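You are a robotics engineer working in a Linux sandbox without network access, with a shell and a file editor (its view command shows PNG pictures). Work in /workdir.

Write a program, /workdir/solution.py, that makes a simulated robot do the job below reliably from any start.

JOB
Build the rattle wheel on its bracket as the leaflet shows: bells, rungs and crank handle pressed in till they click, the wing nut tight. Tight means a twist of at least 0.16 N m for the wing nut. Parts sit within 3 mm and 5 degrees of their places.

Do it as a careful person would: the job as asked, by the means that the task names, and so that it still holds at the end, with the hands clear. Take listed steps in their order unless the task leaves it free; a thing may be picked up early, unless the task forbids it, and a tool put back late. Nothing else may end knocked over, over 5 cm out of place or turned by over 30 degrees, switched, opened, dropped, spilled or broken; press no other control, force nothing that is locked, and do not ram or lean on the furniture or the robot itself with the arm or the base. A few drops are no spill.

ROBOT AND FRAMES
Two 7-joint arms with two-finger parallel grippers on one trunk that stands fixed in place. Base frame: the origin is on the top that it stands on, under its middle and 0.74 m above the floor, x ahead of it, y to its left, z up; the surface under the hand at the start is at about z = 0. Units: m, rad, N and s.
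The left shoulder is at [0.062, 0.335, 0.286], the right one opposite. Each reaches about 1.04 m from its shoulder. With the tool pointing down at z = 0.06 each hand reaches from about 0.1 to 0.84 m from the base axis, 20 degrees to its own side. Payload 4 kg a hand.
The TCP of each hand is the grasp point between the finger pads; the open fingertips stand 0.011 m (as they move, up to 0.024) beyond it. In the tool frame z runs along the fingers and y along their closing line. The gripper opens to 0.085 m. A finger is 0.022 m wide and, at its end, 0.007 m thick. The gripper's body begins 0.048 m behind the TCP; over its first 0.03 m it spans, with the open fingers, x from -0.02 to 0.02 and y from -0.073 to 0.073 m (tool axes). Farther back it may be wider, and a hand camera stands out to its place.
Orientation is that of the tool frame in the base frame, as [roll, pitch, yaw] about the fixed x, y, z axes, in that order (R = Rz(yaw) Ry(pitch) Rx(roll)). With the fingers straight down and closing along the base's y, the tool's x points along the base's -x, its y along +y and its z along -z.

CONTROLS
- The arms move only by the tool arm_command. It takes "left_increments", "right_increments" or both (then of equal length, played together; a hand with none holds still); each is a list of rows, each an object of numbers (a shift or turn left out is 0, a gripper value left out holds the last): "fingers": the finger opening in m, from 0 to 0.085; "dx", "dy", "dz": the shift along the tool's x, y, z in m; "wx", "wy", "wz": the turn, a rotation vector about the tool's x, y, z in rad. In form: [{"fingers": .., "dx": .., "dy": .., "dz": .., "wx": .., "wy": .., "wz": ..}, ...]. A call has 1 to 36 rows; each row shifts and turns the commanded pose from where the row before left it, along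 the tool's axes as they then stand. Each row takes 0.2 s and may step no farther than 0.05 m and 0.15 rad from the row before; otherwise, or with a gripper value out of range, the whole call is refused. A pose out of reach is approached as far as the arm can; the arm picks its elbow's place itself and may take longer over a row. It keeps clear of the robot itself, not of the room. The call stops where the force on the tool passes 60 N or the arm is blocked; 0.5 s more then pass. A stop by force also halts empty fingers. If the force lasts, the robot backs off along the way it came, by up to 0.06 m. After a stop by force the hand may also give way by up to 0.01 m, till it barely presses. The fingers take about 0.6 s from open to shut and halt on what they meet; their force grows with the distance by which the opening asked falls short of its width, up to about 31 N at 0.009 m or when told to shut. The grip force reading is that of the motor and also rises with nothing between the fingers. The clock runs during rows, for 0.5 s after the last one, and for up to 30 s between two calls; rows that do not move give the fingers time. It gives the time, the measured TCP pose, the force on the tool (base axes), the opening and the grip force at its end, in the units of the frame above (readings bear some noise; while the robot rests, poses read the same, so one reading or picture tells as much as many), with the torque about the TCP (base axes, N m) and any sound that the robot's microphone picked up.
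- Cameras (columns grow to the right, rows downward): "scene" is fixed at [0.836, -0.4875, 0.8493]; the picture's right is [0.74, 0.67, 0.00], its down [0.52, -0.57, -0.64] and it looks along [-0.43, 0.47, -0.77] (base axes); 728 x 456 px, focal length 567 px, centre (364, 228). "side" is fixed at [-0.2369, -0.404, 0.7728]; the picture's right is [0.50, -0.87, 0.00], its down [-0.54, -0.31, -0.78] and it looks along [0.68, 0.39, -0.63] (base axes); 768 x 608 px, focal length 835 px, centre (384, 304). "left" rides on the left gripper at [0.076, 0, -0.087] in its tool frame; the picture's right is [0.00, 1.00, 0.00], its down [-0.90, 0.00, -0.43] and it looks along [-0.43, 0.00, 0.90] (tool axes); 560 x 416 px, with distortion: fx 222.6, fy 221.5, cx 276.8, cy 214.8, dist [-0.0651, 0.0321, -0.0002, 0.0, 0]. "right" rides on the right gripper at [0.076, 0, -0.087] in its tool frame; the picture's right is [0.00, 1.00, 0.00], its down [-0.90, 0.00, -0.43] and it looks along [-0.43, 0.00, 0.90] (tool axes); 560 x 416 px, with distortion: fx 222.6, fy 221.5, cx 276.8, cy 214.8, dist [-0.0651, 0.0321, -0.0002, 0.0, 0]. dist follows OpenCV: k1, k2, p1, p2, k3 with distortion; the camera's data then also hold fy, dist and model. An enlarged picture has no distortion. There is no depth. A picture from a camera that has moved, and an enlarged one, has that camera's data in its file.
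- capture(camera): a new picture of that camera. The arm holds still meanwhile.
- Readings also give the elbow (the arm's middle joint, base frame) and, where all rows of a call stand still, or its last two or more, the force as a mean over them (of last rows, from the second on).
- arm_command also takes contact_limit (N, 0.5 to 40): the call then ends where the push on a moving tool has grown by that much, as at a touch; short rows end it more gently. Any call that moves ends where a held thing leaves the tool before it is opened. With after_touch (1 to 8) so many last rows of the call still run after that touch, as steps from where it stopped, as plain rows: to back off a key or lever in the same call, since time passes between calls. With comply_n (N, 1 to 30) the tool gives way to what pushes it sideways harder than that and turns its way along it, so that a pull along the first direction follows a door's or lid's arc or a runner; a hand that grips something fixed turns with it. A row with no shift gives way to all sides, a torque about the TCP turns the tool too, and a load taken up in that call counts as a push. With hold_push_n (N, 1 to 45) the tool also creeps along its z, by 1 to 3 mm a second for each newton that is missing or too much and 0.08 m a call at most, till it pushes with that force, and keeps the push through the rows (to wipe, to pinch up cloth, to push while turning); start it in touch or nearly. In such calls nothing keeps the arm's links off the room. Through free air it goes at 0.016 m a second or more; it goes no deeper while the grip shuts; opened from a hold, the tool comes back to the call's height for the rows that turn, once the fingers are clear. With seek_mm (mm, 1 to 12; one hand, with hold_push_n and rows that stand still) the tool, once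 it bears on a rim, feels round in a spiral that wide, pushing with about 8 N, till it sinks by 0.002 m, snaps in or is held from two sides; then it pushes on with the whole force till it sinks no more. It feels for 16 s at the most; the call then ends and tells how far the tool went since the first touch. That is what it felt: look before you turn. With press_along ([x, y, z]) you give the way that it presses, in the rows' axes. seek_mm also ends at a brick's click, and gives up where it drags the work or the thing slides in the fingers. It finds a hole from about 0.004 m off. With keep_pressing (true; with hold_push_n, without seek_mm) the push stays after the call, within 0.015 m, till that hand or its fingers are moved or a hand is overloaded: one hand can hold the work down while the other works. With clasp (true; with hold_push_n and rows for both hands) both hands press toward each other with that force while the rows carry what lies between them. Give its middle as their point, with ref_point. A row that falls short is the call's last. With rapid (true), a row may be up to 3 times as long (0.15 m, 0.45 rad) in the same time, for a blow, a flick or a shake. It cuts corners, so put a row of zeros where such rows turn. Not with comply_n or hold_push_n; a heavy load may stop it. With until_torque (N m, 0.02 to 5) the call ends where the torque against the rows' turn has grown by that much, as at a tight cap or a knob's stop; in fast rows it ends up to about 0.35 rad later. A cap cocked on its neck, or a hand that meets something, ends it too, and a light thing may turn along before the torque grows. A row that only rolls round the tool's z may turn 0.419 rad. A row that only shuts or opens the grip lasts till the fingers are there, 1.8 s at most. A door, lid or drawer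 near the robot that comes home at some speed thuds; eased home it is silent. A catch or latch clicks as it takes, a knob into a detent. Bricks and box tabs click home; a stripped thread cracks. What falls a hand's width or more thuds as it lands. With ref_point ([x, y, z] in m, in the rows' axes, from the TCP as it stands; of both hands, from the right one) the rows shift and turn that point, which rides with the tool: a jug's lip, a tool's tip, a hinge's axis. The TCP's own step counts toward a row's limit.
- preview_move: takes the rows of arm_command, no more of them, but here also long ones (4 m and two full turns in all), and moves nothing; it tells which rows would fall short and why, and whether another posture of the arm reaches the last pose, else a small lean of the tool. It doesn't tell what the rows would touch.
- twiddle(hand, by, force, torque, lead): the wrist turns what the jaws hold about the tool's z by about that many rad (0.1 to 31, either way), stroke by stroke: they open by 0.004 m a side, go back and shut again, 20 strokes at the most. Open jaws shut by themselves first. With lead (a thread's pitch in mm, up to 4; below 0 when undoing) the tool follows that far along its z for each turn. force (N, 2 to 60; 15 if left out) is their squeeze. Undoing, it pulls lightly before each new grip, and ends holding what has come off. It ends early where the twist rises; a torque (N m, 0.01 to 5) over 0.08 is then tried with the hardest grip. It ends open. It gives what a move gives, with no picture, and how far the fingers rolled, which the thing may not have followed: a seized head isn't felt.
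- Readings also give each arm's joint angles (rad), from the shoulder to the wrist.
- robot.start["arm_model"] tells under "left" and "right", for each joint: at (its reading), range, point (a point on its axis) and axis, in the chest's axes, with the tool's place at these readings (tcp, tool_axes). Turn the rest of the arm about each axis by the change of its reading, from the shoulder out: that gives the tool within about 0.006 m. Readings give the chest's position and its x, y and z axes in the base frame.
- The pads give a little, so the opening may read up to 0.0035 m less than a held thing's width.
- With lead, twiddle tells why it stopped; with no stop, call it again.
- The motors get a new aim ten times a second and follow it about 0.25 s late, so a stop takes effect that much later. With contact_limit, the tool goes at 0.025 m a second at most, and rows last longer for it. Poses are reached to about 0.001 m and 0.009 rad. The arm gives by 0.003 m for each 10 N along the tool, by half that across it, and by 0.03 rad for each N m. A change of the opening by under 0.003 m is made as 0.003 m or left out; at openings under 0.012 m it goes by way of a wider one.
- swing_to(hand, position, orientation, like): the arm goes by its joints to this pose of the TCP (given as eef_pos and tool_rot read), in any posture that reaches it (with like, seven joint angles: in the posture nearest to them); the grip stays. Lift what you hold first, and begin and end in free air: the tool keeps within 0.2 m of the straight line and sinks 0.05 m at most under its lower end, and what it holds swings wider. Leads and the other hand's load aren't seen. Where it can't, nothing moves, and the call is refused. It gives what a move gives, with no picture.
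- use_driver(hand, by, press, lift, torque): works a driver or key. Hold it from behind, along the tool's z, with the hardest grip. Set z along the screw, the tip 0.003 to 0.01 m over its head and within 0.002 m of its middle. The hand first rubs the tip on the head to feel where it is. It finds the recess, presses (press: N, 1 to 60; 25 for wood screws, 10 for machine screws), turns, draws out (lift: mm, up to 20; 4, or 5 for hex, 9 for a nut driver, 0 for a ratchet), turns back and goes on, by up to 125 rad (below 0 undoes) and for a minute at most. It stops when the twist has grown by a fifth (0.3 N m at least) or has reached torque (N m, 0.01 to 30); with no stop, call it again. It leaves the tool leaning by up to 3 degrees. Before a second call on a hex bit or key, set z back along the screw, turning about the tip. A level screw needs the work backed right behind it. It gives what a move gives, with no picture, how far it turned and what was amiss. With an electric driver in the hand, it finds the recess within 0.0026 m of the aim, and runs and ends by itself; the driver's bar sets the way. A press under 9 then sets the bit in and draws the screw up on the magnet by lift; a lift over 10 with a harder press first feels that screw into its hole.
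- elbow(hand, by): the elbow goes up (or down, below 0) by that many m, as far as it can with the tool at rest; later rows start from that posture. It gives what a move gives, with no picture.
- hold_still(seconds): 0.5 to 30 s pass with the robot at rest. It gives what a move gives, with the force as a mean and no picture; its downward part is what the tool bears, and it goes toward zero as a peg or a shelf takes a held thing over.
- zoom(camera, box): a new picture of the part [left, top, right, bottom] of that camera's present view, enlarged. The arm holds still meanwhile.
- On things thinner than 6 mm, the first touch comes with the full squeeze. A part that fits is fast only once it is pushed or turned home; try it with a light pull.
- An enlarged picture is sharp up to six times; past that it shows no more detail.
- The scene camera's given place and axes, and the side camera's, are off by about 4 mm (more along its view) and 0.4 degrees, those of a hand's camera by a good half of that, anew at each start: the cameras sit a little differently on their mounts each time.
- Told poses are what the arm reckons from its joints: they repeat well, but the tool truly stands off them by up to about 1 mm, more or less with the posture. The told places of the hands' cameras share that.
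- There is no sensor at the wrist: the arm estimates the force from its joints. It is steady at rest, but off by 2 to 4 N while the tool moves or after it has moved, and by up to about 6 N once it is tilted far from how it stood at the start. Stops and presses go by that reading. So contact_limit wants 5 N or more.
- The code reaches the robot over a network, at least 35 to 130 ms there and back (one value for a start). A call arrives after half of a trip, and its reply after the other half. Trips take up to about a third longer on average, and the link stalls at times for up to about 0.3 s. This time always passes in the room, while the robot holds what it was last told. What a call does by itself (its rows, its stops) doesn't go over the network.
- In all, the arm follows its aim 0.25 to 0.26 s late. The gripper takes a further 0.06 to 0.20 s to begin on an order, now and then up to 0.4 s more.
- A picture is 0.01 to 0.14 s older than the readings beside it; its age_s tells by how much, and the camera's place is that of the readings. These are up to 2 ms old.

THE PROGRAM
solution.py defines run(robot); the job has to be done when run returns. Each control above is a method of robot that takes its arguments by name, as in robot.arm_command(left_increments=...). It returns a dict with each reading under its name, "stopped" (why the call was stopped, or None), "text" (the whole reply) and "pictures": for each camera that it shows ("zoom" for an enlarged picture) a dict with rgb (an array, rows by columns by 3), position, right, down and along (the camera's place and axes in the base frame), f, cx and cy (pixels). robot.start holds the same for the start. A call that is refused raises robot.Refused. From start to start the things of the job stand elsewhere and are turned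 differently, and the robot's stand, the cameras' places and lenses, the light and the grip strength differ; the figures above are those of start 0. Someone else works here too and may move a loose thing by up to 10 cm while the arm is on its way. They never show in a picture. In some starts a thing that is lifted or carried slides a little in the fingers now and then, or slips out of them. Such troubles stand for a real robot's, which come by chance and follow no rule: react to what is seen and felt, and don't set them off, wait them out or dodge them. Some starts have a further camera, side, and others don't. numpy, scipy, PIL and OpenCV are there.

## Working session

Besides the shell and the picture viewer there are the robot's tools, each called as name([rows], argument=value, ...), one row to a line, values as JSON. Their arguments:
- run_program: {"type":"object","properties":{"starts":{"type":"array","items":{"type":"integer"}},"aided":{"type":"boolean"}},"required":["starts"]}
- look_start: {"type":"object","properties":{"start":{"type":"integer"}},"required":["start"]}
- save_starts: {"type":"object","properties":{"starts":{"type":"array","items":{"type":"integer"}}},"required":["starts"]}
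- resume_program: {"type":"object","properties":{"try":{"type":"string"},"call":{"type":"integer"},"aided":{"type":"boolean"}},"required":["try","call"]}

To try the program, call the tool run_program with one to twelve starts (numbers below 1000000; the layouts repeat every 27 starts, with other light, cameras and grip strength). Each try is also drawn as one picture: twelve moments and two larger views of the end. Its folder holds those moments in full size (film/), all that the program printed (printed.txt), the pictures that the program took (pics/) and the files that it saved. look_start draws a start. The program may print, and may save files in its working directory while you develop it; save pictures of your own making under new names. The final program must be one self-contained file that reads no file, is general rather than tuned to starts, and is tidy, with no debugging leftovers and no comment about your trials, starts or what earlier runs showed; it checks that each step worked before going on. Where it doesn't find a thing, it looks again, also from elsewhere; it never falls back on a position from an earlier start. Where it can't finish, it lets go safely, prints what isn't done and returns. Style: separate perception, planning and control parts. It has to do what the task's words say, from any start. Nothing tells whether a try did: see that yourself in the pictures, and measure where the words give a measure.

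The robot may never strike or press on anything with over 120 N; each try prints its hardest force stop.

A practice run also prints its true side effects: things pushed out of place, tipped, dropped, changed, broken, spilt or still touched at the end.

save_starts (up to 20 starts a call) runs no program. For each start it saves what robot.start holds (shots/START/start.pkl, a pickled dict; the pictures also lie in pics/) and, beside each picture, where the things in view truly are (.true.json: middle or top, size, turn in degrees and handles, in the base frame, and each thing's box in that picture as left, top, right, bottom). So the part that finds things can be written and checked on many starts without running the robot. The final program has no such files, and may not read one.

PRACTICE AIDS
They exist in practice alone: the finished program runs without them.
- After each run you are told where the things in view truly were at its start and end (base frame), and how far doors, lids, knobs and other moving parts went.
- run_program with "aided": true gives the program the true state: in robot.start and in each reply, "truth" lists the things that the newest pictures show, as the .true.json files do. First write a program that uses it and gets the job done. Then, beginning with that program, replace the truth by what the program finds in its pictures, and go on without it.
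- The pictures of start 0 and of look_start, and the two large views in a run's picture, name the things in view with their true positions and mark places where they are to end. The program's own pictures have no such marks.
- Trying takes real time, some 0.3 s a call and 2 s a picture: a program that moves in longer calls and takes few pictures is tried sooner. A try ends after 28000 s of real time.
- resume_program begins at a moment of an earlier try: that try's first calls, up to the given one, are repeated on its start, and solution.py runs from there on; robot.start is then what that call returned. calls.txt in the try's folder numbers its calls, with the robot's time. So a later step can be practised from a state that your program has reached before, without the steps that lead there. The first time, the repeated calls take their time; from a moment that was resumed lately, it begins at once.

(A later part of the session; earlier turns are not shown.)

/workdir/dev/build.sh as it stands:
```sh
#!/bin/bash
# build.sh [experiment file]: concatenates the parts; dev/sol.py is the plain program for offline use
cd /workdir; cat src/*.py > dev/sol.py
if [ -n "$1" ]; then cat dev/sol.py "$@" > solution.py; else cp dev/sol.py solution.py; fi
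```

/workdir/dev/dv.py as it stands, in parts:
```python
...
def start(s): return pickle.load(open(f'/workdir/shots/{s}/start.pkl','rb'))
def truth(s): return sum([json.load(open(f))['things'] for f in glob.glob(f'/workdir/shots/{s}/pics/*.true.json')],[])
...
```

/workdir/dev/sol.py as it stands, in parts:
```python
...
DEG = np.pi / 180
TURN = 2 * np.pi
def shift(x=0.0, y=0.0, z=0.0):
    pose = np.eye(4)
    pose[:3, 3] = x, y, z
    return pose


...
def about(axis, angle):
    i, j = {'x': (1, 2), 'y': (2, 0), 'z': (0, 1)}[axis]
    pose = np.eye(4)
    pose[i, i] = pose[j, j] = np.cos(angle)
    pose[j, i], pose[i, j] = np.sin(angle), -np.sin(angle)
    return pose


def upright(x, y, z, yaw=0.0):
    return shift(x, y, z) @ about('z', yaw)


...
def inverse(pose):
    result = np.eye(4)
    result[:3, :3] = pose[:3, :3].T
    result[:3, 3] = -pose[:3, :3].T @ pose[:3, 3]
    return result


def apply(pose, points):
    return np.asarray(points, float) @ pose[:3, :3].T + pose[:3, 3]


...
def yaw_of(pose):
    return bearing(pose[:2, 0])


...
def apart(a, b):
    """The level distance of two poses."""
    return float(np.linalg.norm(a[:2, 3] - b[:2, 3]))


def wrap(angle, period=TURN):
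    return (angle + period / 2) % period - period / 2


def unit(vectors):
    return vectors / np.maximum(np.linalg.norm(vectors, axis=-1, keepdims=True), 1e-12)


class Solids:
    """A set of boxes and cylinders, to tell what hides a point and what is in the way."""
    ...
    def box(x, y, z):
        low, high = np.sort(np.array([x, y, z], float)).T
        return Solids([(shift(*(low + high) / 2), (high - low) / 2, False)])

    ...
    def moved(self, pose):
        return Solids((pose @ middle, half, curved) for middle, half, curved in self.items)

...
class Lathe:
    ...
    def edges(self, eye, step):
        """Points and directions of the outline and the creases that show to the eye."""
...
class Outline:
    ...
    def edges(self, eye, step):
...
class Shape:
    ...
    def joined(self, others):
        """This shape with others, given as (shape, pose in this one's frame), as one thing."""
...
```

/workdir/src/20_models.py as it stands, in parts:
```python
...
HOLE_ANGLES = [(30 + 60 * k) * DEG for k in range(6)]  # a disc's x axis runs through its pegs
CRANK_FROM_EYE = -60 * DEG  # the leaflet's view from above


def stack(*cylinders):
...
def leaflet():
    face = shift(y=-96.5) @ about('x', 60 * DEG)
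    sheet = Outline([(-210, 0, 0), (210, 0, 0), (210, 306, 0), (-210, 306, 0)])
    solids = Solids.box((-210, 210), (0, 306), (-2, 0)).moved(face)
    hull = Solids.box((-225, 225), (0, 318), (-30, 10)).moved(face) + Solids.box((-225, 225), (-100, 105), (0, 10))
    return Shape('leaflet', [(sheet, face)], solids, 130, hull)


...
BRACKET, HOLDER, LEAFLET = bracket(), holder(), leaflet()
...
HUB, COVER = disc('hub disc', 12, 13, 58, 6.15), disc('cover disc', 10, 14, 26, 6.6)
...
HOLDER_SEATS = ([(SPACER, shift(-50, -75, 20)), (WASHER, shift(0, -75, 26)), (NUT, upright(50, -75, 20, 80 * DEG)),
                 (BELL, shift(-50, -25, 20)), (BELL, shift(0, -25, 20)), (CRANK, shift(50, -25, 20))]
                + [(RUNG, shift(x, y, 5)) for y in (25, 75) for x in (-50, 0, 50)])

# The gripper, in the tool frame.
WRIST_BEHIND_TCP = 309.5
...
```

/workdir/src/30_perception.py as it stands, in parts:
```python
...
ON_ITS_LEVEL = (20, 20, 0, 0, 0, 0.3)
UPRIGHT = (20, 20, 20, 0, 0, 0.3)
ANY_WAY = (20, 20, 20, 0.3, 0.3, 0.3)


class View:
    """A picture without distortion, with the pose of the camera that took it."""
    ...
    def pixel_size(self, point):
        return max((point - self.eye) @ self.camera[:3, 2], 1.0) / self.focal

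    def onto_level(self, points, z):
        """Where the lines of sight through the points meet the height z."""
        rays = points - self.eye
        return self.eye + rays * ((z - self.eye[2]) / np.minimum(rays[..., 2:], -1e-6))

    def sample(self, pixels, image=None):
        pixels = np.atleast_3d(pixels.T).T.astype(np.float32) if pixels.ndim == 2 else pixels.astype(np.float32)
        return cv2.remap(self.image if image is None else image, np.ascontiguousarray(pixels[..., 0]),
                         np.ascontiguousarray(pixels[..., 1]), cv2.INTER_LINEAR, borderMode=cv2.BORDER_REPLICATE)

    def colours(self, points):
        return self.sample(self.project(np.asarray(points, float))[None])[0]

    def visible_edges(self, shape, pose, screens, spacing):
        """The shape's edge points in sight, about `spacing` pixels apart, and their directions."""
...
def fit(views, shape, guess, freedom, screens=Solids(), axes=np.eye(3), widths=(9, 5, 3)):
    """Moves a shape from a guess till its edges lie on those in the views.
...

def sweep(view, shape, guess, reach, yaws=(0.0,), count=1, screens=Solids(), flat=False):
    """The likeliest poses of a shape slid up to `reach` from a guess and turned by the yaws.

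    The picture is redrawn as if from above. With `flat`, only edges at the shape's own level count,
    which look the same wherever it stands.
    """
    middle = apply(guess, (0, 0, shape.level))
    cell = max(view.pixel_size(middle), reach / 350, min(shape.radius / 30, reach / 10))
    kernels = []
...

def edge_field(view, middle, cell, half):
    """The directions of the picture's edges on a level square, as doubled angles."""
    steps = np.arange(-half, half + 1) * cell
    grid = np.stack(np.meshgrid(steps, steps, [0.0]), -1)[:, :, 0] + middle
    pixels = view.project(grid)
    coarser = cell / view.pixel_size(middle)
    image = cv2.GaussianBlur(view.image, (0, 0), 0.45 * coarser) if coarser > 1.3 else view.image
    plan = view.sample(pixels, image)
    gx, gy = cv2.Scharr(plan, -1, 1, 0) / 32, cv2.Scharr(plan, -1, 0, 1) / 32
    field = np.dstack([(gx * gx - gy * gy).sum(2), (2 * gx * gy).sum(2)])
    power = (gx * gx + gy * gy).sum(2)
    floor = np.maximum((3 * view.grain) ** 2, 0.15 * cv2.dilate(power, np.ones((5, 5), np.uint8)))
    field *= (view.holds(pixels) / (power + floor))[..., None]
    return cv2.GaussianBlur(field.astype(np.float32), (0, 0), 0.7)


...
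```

View /workdir/tmp/a.png

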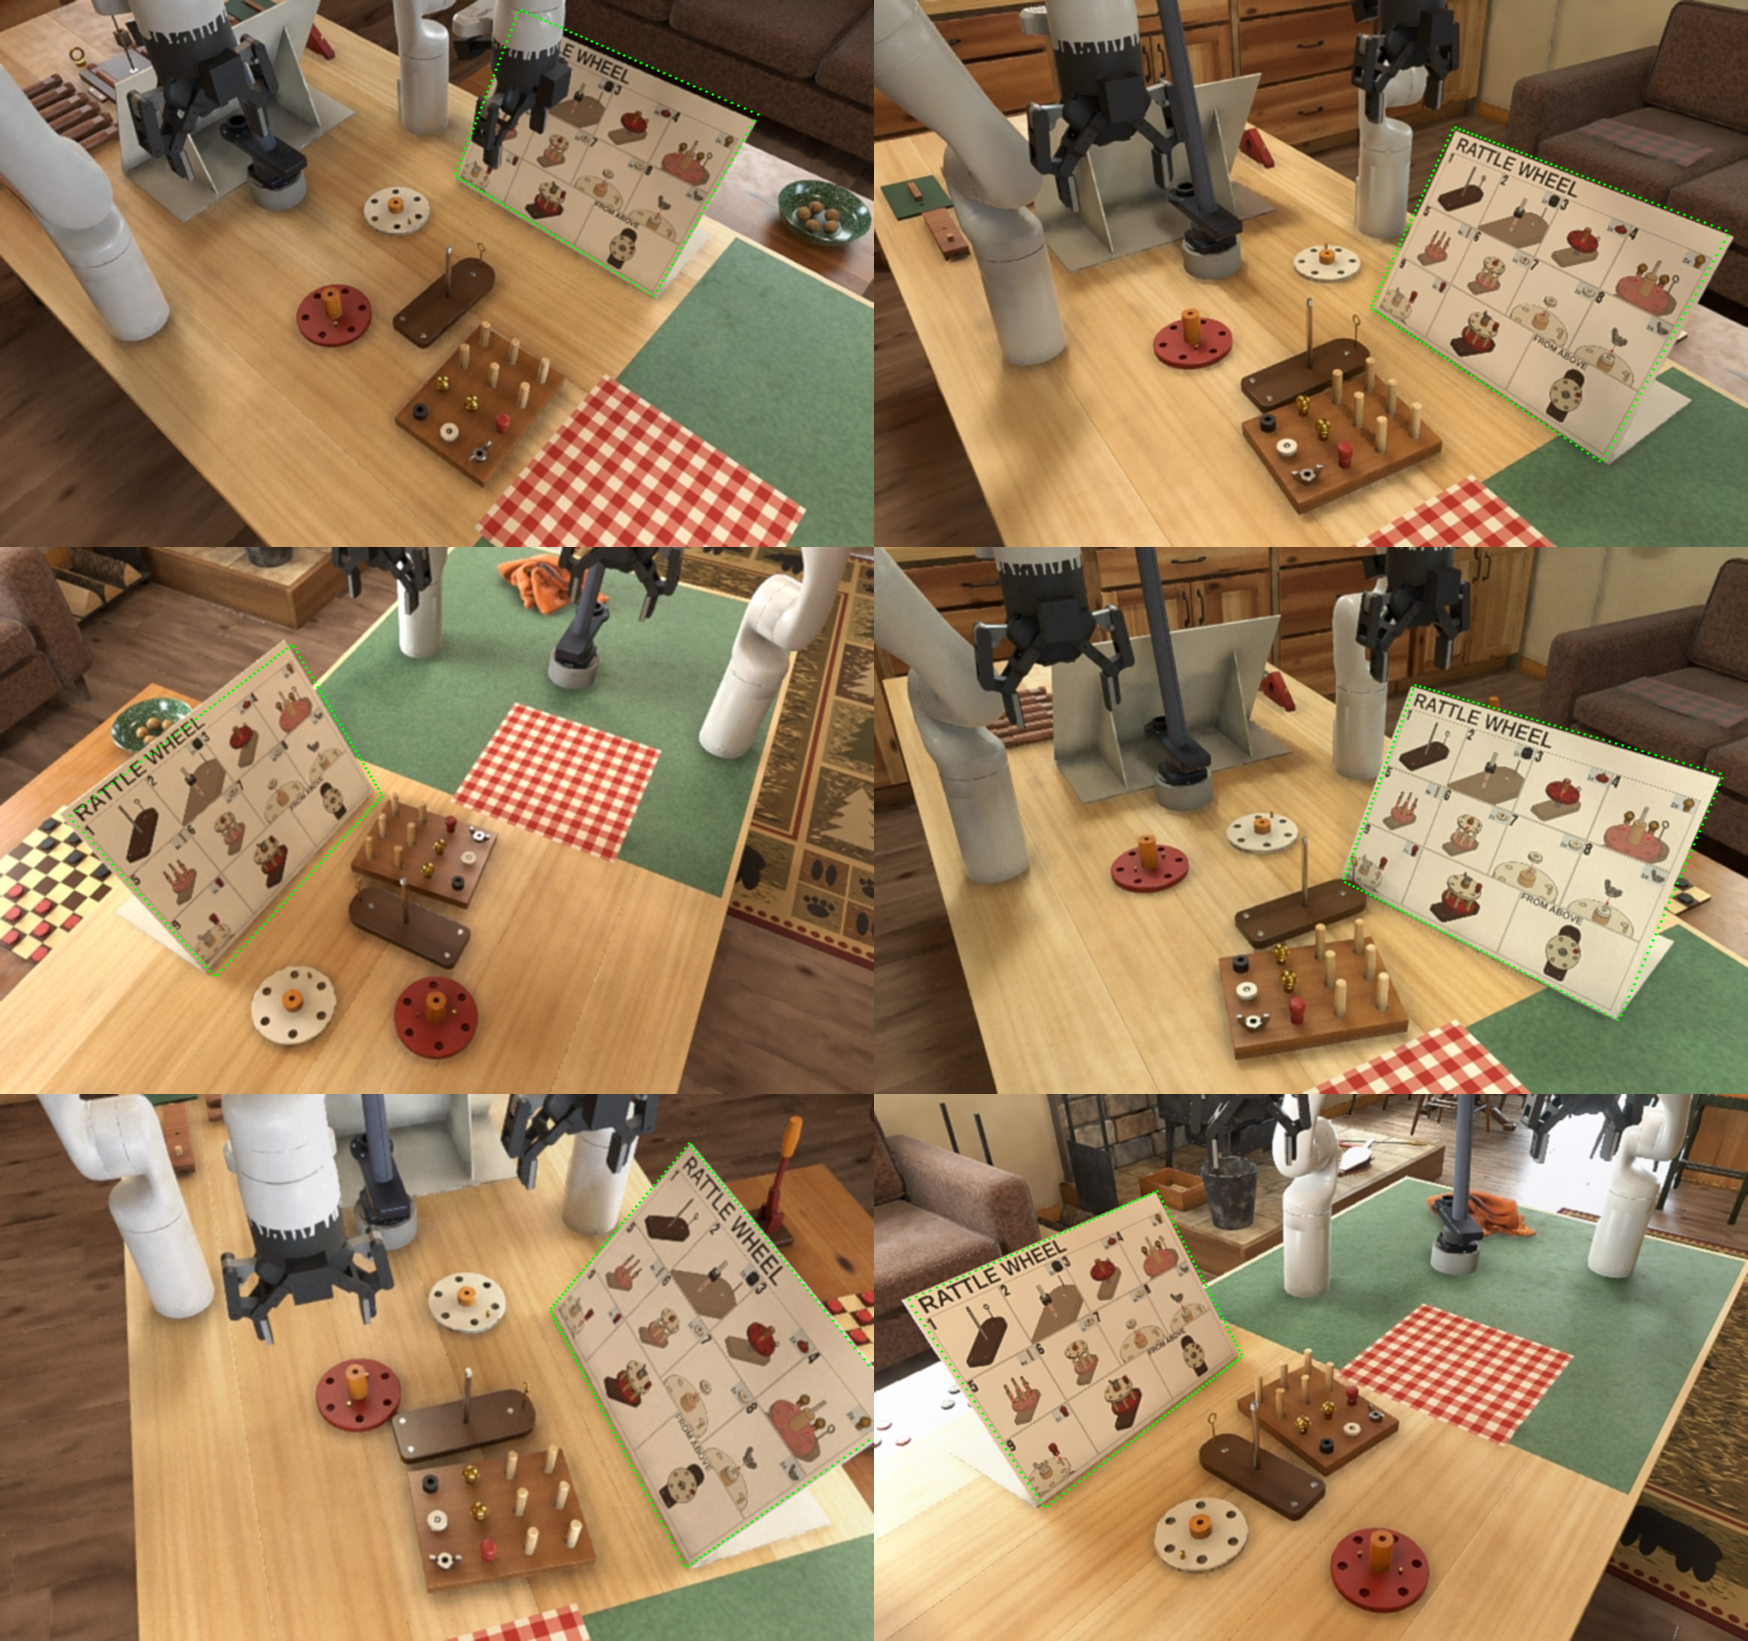

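```bash
cd /workdir; python3 - <<'E'
s=open('src/30_perception.py').read()
a=s.index('def sweep('); b=s.index('def edge_field')
s=s[:a]+'''def sweep(view, shape, guess, reach, yaws=(0.0,), count=1, screens=Solids()):
    """The likeliest (score, pose) of a shape slid up to `reach` from a guess and turned by the yaws."""
    middle = apply(guess, (0, 0, shape.level))
    cell = max(view.pixel_size(middle), min(shape.radius / 30, reach / 10))
    stencils = []
    for yaw in yaws:
        pose = shift(*middle) @ about('z', yaw) @ shift(*-middle) @ guess
        points, directions = view.visible_edges(shape, pose, screens, 1.5 * cell / view.pixel_size(middle))
        spots, ahead = view.onto_level(points, middle[2]), view.onto_level(points + 0.01 * directions, middle[2])
        if len(spots) >= 8:
            stencils.append((pose, spots - middle, unit(ahead - spots), np.zeros(len(spots), int)))
    return match_stencils(view, stencils, [middle], cell, reach, count) if stencils else []


def scan(view, shape, middle, reach, levels, yaws, count):
    """As sweep, but far and wide: by the shape's level edges, which look alike wherever it stands."""
    cell = max(2.0, shape.radius / 60)
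    points, directions = shape.edges(np.eye(4), np.array([0, 0, 2000.0]), 1.5 * cell)
    misses = np.abs(points[:, 2:] - np.array(levels))
    keep = (misses.min(1) < 1.5) & (np.abs(directions[:, 2]) < 0.01)
    stencils = [(upright(*middle, 0, yaw), apply(about('z', yaw), points[keep]),
                 apply(about('z', yaw), directions[keep]), misses.argmin(1)[keep]) for yaw in yaws]
    return match_stencils(view, stencils, [np.r_[middle, z] for z in levels], cell, reach, count)


def match_stencils(view, stencils, middles, cell, reach, count):
    """Slides stencils (pose, spots, directions, level of each spot) over the picture redrawn from above."""
    span = int(max(np.abs(spots[:, :2]).max() for _, spots, _, _ in stencils) / cell) + 2
    inner = int(reach / cell) + 1
    fields = [edge_field(view, middle, cell, span + inner) for middle in middles]
    best, which = np.full((2 * inner + 1,) * 2, -1.0, np.float32), np.zeros((2 * inner + 1,) * 2, int)
    for index, (_, spots, along, levels) in enumerate(stencils):
        kernels = np.zeros((len(fields), 2 * span + 1, 2 * span + 1, 2), np.float32)
        columns, rows = np.round(spots[:, :2] / cell).astype(int).T + span
        doubled = np.c_[along[:, 1] ** 2 - along[:, 0] ** 2, -2 * along[:, 0] * along[:, 1]]
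        np.add.at(kernels, (levels, rows, columns), doubled / len(spots))
        score = sum(cv2.matchTemplate(field, kernel, cv2.TM_CCORR) for field, kernel in zip(fields, kernels))
        which[score > best] = index
        best = np.maximum(best, score)
    rows, columns = np.nonzero(best == maximum_filter(best, max(3, span // 3)))
    order = np.argsort(-best[rows, columns])[:count]
    return [(float(best[r, c]), shift((c - inner) * cell, (r - inner) * cell) @ stencils[which[r, c]][0])
            for r, c in zip(rows[order], columns[order])]


'''+s[b:]
s=s.replace('''        pixels = np.atleast_3d(pixels.T).T.astype(np.float32) if pixels.ndim == 2 else pixels.astype(np.float32)
        return cv2.remap(self.image if image is None else image, np.ascontiguousarray(pixels[..., 0]),
                         np.ascontiguousarray(pixels[..., 1]), cv2.INTER_LINEAR, borderMode=cv2.BORDER_REPLICATE)
''','''        return cv2.remap(self.image if image is None else image, np.clip(pixels, -9, 9999).astype(np.float32), None,
                         cv2.INTER_LINEAR, borderMode=cv2.BORDER_REPLICATE)
''')
s+='''def redness(colour):
    return (colour[0] - colour[1]) / (colour[0] + colour[1] + 1)


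def face_colour(view, pose, radius, z):
    """The middling colour on a circle about a thing's axis."""
    angles = np.linspace(0, TURN, 24, endpoint=False)
    return np.median(view.colours(apply(pose, np.c_[radius * np.cos(angles), radius * np.sin(angles), [z] * 24])), 0)


def colour_fits(view, shape, pose):
    """The two discs have like edges; the hub is the red one."""
    if shape not in (HUB, COVER):
        return True
    return (redness(face_colour(view, pose, 33, shape.level)) > 0.24) == (shape is HUB)


def find_on_table(views, shape):
    """Where a large thing may stand on the table: fixes from all the views, the likeliest first."""
    levels, period, step, flips = {
        HUB: ([12], 60, 10, 1), COVER: ([10], 60, 10, 1), BRACKET: ([15.5], 180, 3, 2),
        FULL_HOLDER: ([20], 180, 3, 2), LEAFLET: ([0, 265], 360, 2, 1)}[shape]
    fixes = []
    for view in views:
        for _, pose in scan(view, shape, (520, 0), 850, levels, np.arange(0, period, step) * DEG, 8):
            for flip in range(flips):
                fix = fit([view], shape, pose @ about('z', flip * np.pi), ON_ITS_LEVEL, widths=(8, 4, 3))
                whole = len(shape.edges(fix.pose, view.eye, 4 * view.pixel_size(fix.pose[:3, 3]))[0])
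                if fix.count > 0.4 * whole and colour_fits(view, shape, fix.pose):
                    fixes.append(fix)
    return sorted(fixes, key=lambda fix: -fix.support)


'''
open('src/30_perception.py','w').write(s)
s=open('src/20_models.py').read()
s=s.replace('''for x in (-50, 0, 50)])
''','''for x in (-50, 0, 50)])
FULL_HOLDER = HOLDER.joined(HOLDER_SEATS)
''')
open('src/20_models.py','w').write(s)
E
dev/build.sh; cat > dev/t5.py <<'E'
from dv import *
N={HUB:'hub disc',COVER:'cover disc',FULL_HOLDER:'parts holder',LEAFLET:'rattle wheel leaflet',BRACKET:'-'}
for s in map(int,sys.argv[1:]):
    d=start(s); T=truth(s)
    for cam in('scene','side'):
        v=View(d['pictures'][cam]); o='%2d %-5s'%(s,cam); t0=time.time()
        for sh,n in N.items():
            F=find_on_table([v],sh); t=[a for a in T if a['name']==n]
            if not F: o+=' | %s none'%sh.name[:3]; continue
            f=F[0]; nxt=[g.support for g in F if apart(g.pose,f.pose)>25]; flip=[g.support for g in F if apart(g.pose,f.pose)<=25 and abs(wrap(yaw_of(g.pose)-yaw_of(f.pose)))>2]
            e='e%3.0f'%np.linalg.norm(f.pose[:2,3]-np.array(t[0]['centre'][:2])*1e3) if t else '(%.0f,%.0f,%.0f)'%(*f.pose[:2,3],yaw_of(f.pose)/DEG)
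            if t and sh in(FULL_HOLDER,LEAFLET): e+=' y%3.0f'%(wrap(yaw_of(f.pose)-t[0]['yaw']*DEG)/DEG)
            o+=' | %s %s %.2f/%.2f'%(sh.name[:3],e,f.support,nxt[0] if nxt else 0)+(' f%.2f'%flip[0] if flip and sh in(BRACKET,FULL_HOLDER) else '')
        print(o,'%.0fs'%(time.time()-t0),flush=True)
E
(python3 dev/t5.py 0 1 2 3 4 5 6 > tmp/o1 & python3 dev/t5.py 7 8 9 10 11 12 13 > tmp/o2; wait); cat tmp/o1 tmp/o2
```

```text
 0 scene | hub e 14 0.92/0.00 | cov e 16 0.90/0.41 | hol e 10 y  0 0.77/0.37 f0.43 | lea e 17 y -0 0.67/0.52 | bra (410,6,90) 0.78/0.47 f0.56 14s
 0 side  | hub e  2 0.93/0.00 | cov e  1 0.92/0.38 | hol e  2 y  0 0.81/0.40 f0.48 | lea e  1 y -0 0.85/0.41 | bra (400,16,90) 0.86/0.45 f0.69 14s
 1 scene | hub e  6 0.88/0.39 | cov e  8 0.91/0.32 | hol (562,-39,5) 0.74/0.46 f0.44 | lea e 16 y  1 0.77/0.56 | bra (393,10,90) 0.81/0.48 f0.66 15s
 1 side  | hub e  4 0.97/0.26 | cov e  5 0.92/0.37 | hol (567,-32,5) 0.83/0.34 f0.44 | lea e  7 y  1 0.87/0.46 | bra (396,16,91) 0.87/0.44 f0.62 14s
 2 scene | hub e  6 0.91/0.00 | cov e  7 0.92/0.30 | hol e  6 y -0 0.77/0.37 f0.45 | lea e 11 y -1 0.79/0.67 | bra (394,17,90) 0.86/0.46 f0.58 14s
 2 side  | hub e  8 0.92/0.00 | cov e  9 0.90/0.46 | hol e 11 y -0 0.81/0.46 f0.43 | lea e 16 y  1 0.70/0.62 | bra (395,7,91) 0.84/0.55 f0.67 14s
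 3 scene | hub e 11 0.91/0.00 | cov e 14 0.88/0.41 | hol e  9 y -0 0.80/0.34 f0.45 | lea e 11 y -1 0.80/0.55 | bra (361,-36,90) 0.78/0.43 f0.63 14s
 3 side  | hub e  5 0.81/0.00 | cov e  5 0.91/0.42 | hol e  6 y -0 0.76/0.33 f0.43 | lea e281 y177 0.66/0.56 | bra (349,-40,90) 0.79/0.48 f0.57 14s
 4 scene | hub e 13 0.94/0.40 | cov e 14 0.90/0.51 | hol e 15 y -0 0.79/0.44 f0.42 | lea e 19 y  1 0.88/0.62 | bra (155,422,-0) 0.50/0.49 f0.49 15s
 4 side  | hub e  3 0.94/0.35 | cov e  4 0.95/0.24 | hol e  3 y -0 0.78/0.29 f0.39 | lea e422 y-52 0.41/0.39 | bra (703,-16,-90) 0.88/0.45 f0.51 14s
 5 scene | hub e 11 0.89/0.00 | cov e 10 0.80/0.49 | hol e  8 y -1 0.82/0.38 f0.40 | lea e814 y-177 0.50/0.47 | bra (408,20,90) 0.72/0.45 f0.59 14s
 5 side  | hub e  2 0.89/0.00 | cov e  1 0.81/0.46 | hol e  2 y -1 0.74/0.35 f0.37 | lea e866 y-178 0.95/0.90 | bra (401,16,90) 0.68/0.48 f0.54 14s
 6 scene | hub e  2 0.88/0.32 | cov e  1 0.89/0.40 | hol e  0 y -0 0.80/0.36 f0.44 | lea e  2 y  0 0.92/0.65 | bra (400,16,90) 0.85/0.48 f0.65 14s
 6 side  | hub e  4 0.93/0.40 | cov e  4 0.83/0.39 | hol e  5 y -1 0.76/0.43 f0.44 | lea e  6 y  1 0.70/0.47 | bra (397,12,90) 0.90/0.48 f0.70 14s
 7 scene | hub e  0 0.93/0.00 | cov e  2 0.92/0.32 | hol e  3 y  0 0.77/0.38 f0.42 | lea (761,-300,-177) 0.67/0.65 | bra (750,-673,-174) 0.51/0.51 f0.46 15s
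 7 side  | hub e  2 0.89/0.00 | cov e  2 0.88/0.34 | hol e  1 y -0 0.80/0.29 f0.44 | lea (724,283,-2) 0.44/0.43 | bra (701,-7,-90) 0.56/0.48 f0.53 15s
 8 scene | hub e  7 0.91/0.00 | cov e  7 0.88/0.45 | hol e  6 y  0 0.78/0.35 f0.46 | lea e  8 y -0 0.83/0.52 | bra (401,8,90) 0.84/0.47 f0.66 15s
 8 side  | hub e  8 0.84/0.26 | cov e  7 0.85/0.33 | hol e  6 y  0 0.80/0.44 f0.48 | lea e  4 y  0 0.80/0.76 | bra (406,18,90) 0.83/0.51 f0.68 14s
 9 scene | hub e  5 0.89/0.00 | cov e  4 0.91/0.33 | hol e  6 y -1 0.80/0.36 f0.47 | lea e  5 y  0 0.88/0.77 | bra (404,18,90) 0.84/0.50 f0.60 14s
 9 side  | hub e  3 0.92/0.00 | cov e  3 0.90/0.47 | hol e  4 y -0 0.79/0.35 f0.42 | lea e  5 y -1 0.71/0.58 | bra (402,15,90) 0.83/0.49 f0.62 14s
10 scene | hub e  6 0.94/0.49 | cov e  6 0.94/0.34 | hol e  7 y  0 0.76/0.43 f0.42 | lea e  6 y -1 0.91/0.44 | bra (593,-477,-135) 0.80/0.56 f0.57 14s
10 side  | hub e 10 0.91/0.49 | cov e 10 0.95/0.53 | hol e 12 y -0 0.75/0.43 f0.41 | lea e 16 y -1 0.85/0.48 | bra (585,-461,-135) 0.79/0.54 f0.56 14s
11 scene | hub e 12 0.91/0.00 | cov e 13 0.92/0.34 | hol e  8 y -1 0.80/0.43 f0.48 | lea e 10 y -0 0.76/0.49 | bra (400,25,89) 0.90/0.42 f0.66 14s
11 side  | hub e  1 0.92/0.00 | cov e  2 0.94/0.35 | hol e  2 y -0 0.80/0.36 f0.47 | lea e364 y163 0.60/0.50 | bra (401,17,90) 0.91/0.40 f0.61 14s
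12 scene | hub e 12 0.94/0.00 | cov e 13 0.93/0.56 | hol (569,-322,131) 0.79/0.44 f0.44 | lea e 17 y  0 0.84/0.50 | bra (591,-458,-135) 0.88/0.57 f0.65 13s
12 side  | hub e  4 0.93/0.44 | cov e  4 0.93/0.42 | hol (563,-337,131) 0.75/0.39 f0.43 | lea e  6 y  0 0.79/0.56 | bra (586,-472,-135) 0.81/0.39 f0.62 14s
13 scene | hub e  2 0.86/0.00 | cov e  4 0.90/0.31 | hol (548,-85,19) 0.77/0.30 f0.42 | lea e  4 y  0 0.90/0.59 | bra (402,13,90) 0.82/0.45 f0.55 14s
13 side  | hub e  5 0.91/0.24 | cov e  7 0.57/0.55 | hol (550,-87,19) 0.84/0.39 f0.46 | lea e  7 y  1 0.73/0.46 | bra (403,11,90) 0.87/0.53 f0.68 13s
```

```bash
cd /workdir; python3 - <<'E'
s=open('src/30_perception.py').read()
a=s.index('def find_on_table(')
s=s[:a]+'''def share_in_sight(view, shape, fix):
    step = 4 * view.pixel_size(apply(fix.pose, (0, 0, shape.level)))
    return fix.count / max(len(shape.edges(fix.pose, view.eye, step)[0]), 1)


def find_on_table(views, shape, middle, reach, screens=Solids()):
    """Where a large thing may stand within reach of a spot: (score, pose), the likeliest first."""
    levels, period, step, flips = {
        HUB: ([12], 60, 10, 1), COVER: ([10], 60, 10, 1), BRACKET: ([15.5], 180, 3, 2),
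        FULL_HOLDER: ([20], 180, 3, 2), LEAFLET: ([0, 265], 360, 2, 1)}[shape]

    def judge(view, pose):
        fix = fit([view], shape, pose, ON_ITS_LEVEL, screens, widths=(8, 4, 3))
        faces = shape is not LEAFLET or apply(inverse(fix.pose @ LEAFLET_FACE), view.eye)[2] > 100
        if faces and share_in_sight(view, shape, fix) > 0.4 and colour_fits(view, shape, fix.pose):
            return fix
        return None

    found = []
    for view in views:
        poses = [pose for _, pose in scan(view, shape, middle, reach, levels, np.arange(0, period, step) * DEG, 14)]
        fixes = [judge(view, pose @ about('z', flip * np.pi)) for pose in poses for flip in range(flips)]
        for fix in sorted(filter(None, fixes), key=lambda fix: -fix.support)[:4]:
            agreeing = [fix]
            for other in views:
                if other is not view:
                    agreeing += filter(None, [judge(other, pose) for _, pose in sweep(other, shape, fix.pose, 22)])
            agreeing = [each for each in agreeing if each is fix or each.support > CLUTTER]
            pose = fix.pose.copy()
            pose[:3, 3] = np.mean([each.pose[:3, 3] for each in agreeing], axis=0)
            found.append((sum(each.support - CLUTTER for each in agreeing), pose))
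    return sorted(found, key=lambda entry: -entry[0])


'''
s=s.replace('''ANY_WAY = (20, 20, 20, 0.3, 0.3, 0.3)
''','''ANY_WAY = (20, 20, 20, 0.3, 0.3, 0.3)
CLUTTER = 0.45  # the support that chance edges can give a wrong pose
''')
open('src/30_perception.py','w').write(s)
s=open('src/20_models.py').read()
s=s.replace('''    face = shift(y=-96.5) @ about('x', 60 * DEG)
''','').replace('.moved(face)','.moved(LEAFLET_FACE)').replace('(sheet, face)','(sheet, LEAFLET_FACE)')
s=s.replace('''    hull = Solids.box((-225, 225), (0, 318), (-30, 10)).moved(LEAFLET_FACE) + Solids.box((-225, 225), (-100, 105), (0, 10))
''','''    hull = Solids.box((-222, 222), (0, 316), (-30, 8)).moved(LEAFLET_FACE)
    hull += Solids.box((-222, 222), (-100, 105), (0, 8))
''')
s=s.replace('''view from above
''','''view from above
LEAFLET_FACE = shift(y=-96.5) @ about('x', 60 * DEG)
''')
open('src/20_models.py','w').write(s)
E
dev/build.sh; cat > dev/t5.py <<'E'
from dv import *
N={FULL_HOLDER:'parts holder',BRACKET:'-',LEAFLET:'rattle wheel leaflet'}
for s in map(int,sys.argv[1:]):
    d=start(s); T=truth(s)
    for cams in(['scene'],['scene','side']):
        V=[View(d['pictures'][c]) for c in cams]; o='%2d %d'%(s,len(cams)); t0=time.time(); mid,reach=(520,0),850; scr=Solids()
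        for sh,n in N.items():
            F=find_on_table(V,sh,mid,reach,scr); t=[a for a in T if a['name']==n]
            if not F: o+=' | %s none'%sh.name[:3]; continue
            sc,p=F[0]; nxt=[a for a,g in F if apart(g,p)>25]; flip=[a for a,g in F if apart(g,p)<=25 and abs(wrap(yaw_of(g)-yaw_of(p)))>2]
            e='e%3.0f'%np.linalg.norm(p[:2,3]-np.array(t[0]['centre'][:2])*1e3) if t else '(%.0f,%.0f,%.0f)'%(*p[:2,3],yaw_of(p)/DEG)
            if t and sh in(FULL_HOLDER,LEAFLET): e+=' y%3.0f'%(wrap(yaw_of(p)-t[0]['yaw']*DEG)/DEG)
            o+=' | %s %s %.2f/%.2f'%(sh.name[:3],e,sc,nxt[0] if nxt else 0)+(' f%.2f'%flip[0] if flip and sh in(BRACKET,FULL_HOLDER) else '')
            mid,reach=p[:2,3],(300 if sh is FULL_HOLDER else 420); scr=scr+sh.solids.moved(p)
        print(o,'%.0fs'%(time.time()-t0),flush=True)
E
(python3 dev/t5.py 0 1 2 3 4 5 6 > tmp/o1 & python3 dev/t5.py 7 8 9 10 11 12 13 > tmp/o2; wait); cat tmp/o1 tmp/o2
```

```text
 0 1 | hol e 10 y  0 0.32/-0.08 f-0.02 | bra (410,6,90) 0.34/0.00 f0.11 | lea e 17 y -0 0.22/0.04 8s
 0 2 | hol e  5 y  0 0.67/-0.02 f0.03 | bra (405,11,90) 0.76/0.09 f0.35 | lea e  2 y -0 0.64/0.02 17s
 1 1 | hol (562,-39,5) 0.29/0.01 | bra (393,10,90) 0.37/0.04 f0.21 | lea e 21 y -0 0.24/0.12 8s
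 1 2 | hol (565,-35,5) 0.68/0.01 f-0.01 | bra (395,13,91) 0.79/0.06 f0.39 | lea e 10 y  1 0.74/0.13 16s
 2 1 | hol e  6 y -0 0.32/-0.08 f-0.00 | bra (394,17,90) 0.41/-0.02 f0.13 | lea e  3 y -1 0.30/0.07 8s
 2 2 | hol e  7 y -0 0.69/0.01 f-0.00 | bra (395,12,91) 0.80/0.08 f0.36 | lea e  8 y  1 0.56/0.26 17s
 3 1 | hol e  9 y -0 0.35/-0.11 f-0.00 | bra (361,-36,90) 0.34/0.01 f0.19 | lea e  9 y -0 0.35/0.11 8s
 3 2 | hol e  5 y -0 0.66/-0.11 f-0.00 | bra (355,-38,90) 0.68/0.01 f0.33 | lea e  7 y -0 0.70/0.25 17s
 4 1 | hol e 15 y -0 0.34/-0.01 | bra (702,-29,-90) 0.33/0.07 f0.12 | lea e 19 y  1 0.43/-0.01 8s
 4 2 | hol e  8 y -0 0.67/-0.01 f-0.06 | bra (702,-22,-90) 0.79/0.06 f0.32 | lea e 11 y  1 0.72/0.06 17s
 5 1 | hol e  8 y -1 0.37/-0.06 f-0.05 | bra (408,20,90) 0.29/0.02 f0.15 | lea e 11 y  3 0.29/0.10 8s
 5 2 | hol e  5 y -1 0.66/-0.06 f-0.05 | bra (404,18,90) 0.52/-0.01 f0.26 | lea e  1 y  1 0.76/0.08 17s
 6 1 | hol e  0 y -0 0.35/-0.06 f-0.01 | bra (400,16,90) 0.40/0.06 f0.20 | lea e  2 y  0 0.47/0.02 8s
 6 2 | hol e  3 y -1 0.66/-0.02 f-0.01 | bra (398,14,90) 0.84/0.11 f0.44 | lea e  2 y  0 0.72/0.04 16s
 7 1 | hol e  3 y  0 0.32/-0.07 f-0.03 | bra (705,-9,-90) 0.12/0.05 f0.05 | lea (753,-301,-177) 0.34/0.18 8s
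 7 2 | hol e  2 y -0 0.67/-0.07 f-0.01 | bra (701,-16,-90) 0.75/0.03 f0.28 | lea (753,-304,-177) 0.49/0.18 17s
 8 1 | hol e  6 y  0 0.33/-0.09 f0.01 | bra (401,8,90) 0.39/0.08 f0.21 | lea e  8 y -0 0.37/0.07 8s
 8 2 | hol e  3 y  0 0.69/-0.01 f0.04 | bra (403,13,90) 0.77/0.22 f0.45 | lea e  2 y  0 0.73/0.10 17s
 9 1 | hol e  6 y -1 0.35/-0.09 f0.02 | bra (404,18,90) 0.39/-0.01 f0.15 | lea e  5 y  0 0.43/0.05 8s
 9 2 | hol e  4 y -1 0.69/-0.07 f0.02 | bra (403,17,90) 0.78/0.08 f0.32 | lea e  2 y  0 0.68/0.04 17s
10 1 | hol e  7 y  0 0.31/0.00 | bra (593,-477,-135) 0.36/0.05 f0.13 | lea e  6 y -1 0.46/0.01 8s
10 2 | hol e  3 y -0 0.61/0.00 | bra (589,-469,-135) 0.71/0.10 f0.24 | lea e  6 y -1 0.87/0.10 17s
11 1 | hol e  8 y -1 0.35/-0.02 f0.03 | bra (400,25,89) 0.45/0.08 f0.21 | lea e 10 y -0 0.31/0.04 8s
11 2 | hol e  5 y -0 0.70/-0.02 f0.05 | bra (400,21,89) 0.91/0.12 f0.38 | lea e  7 y -0 0.62/0.16 17s
12 1 | hol (569,-322,131) 0.34/-0.01 f-0.01 | bra (591,-458,-135) 0.44/0.09 f0.19 | lea e 15 y  1 0.34/0.11 8s
12 2 | hol (566,-329,131) 0.64/-0.01 f-0.01 | bra (588,-465,-135) 0.79/0.11 f0.37 | lea e  8 y  0 0.78/0.14 17s
13 1 | hol (548,-85,19) 0.32/-0.11 f-0.03 | bra (402,14,90) 0.36/0.03 f0.09 | lea e  4 y  0 0.45/0.09 8s
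13 2 | hol (549,-86,19) 0.71/0.01 f0.01 | bra (402,12,90) 0.78/0.08 f0.32 | lea e  5 y  1 0.73/0.09 16s
```

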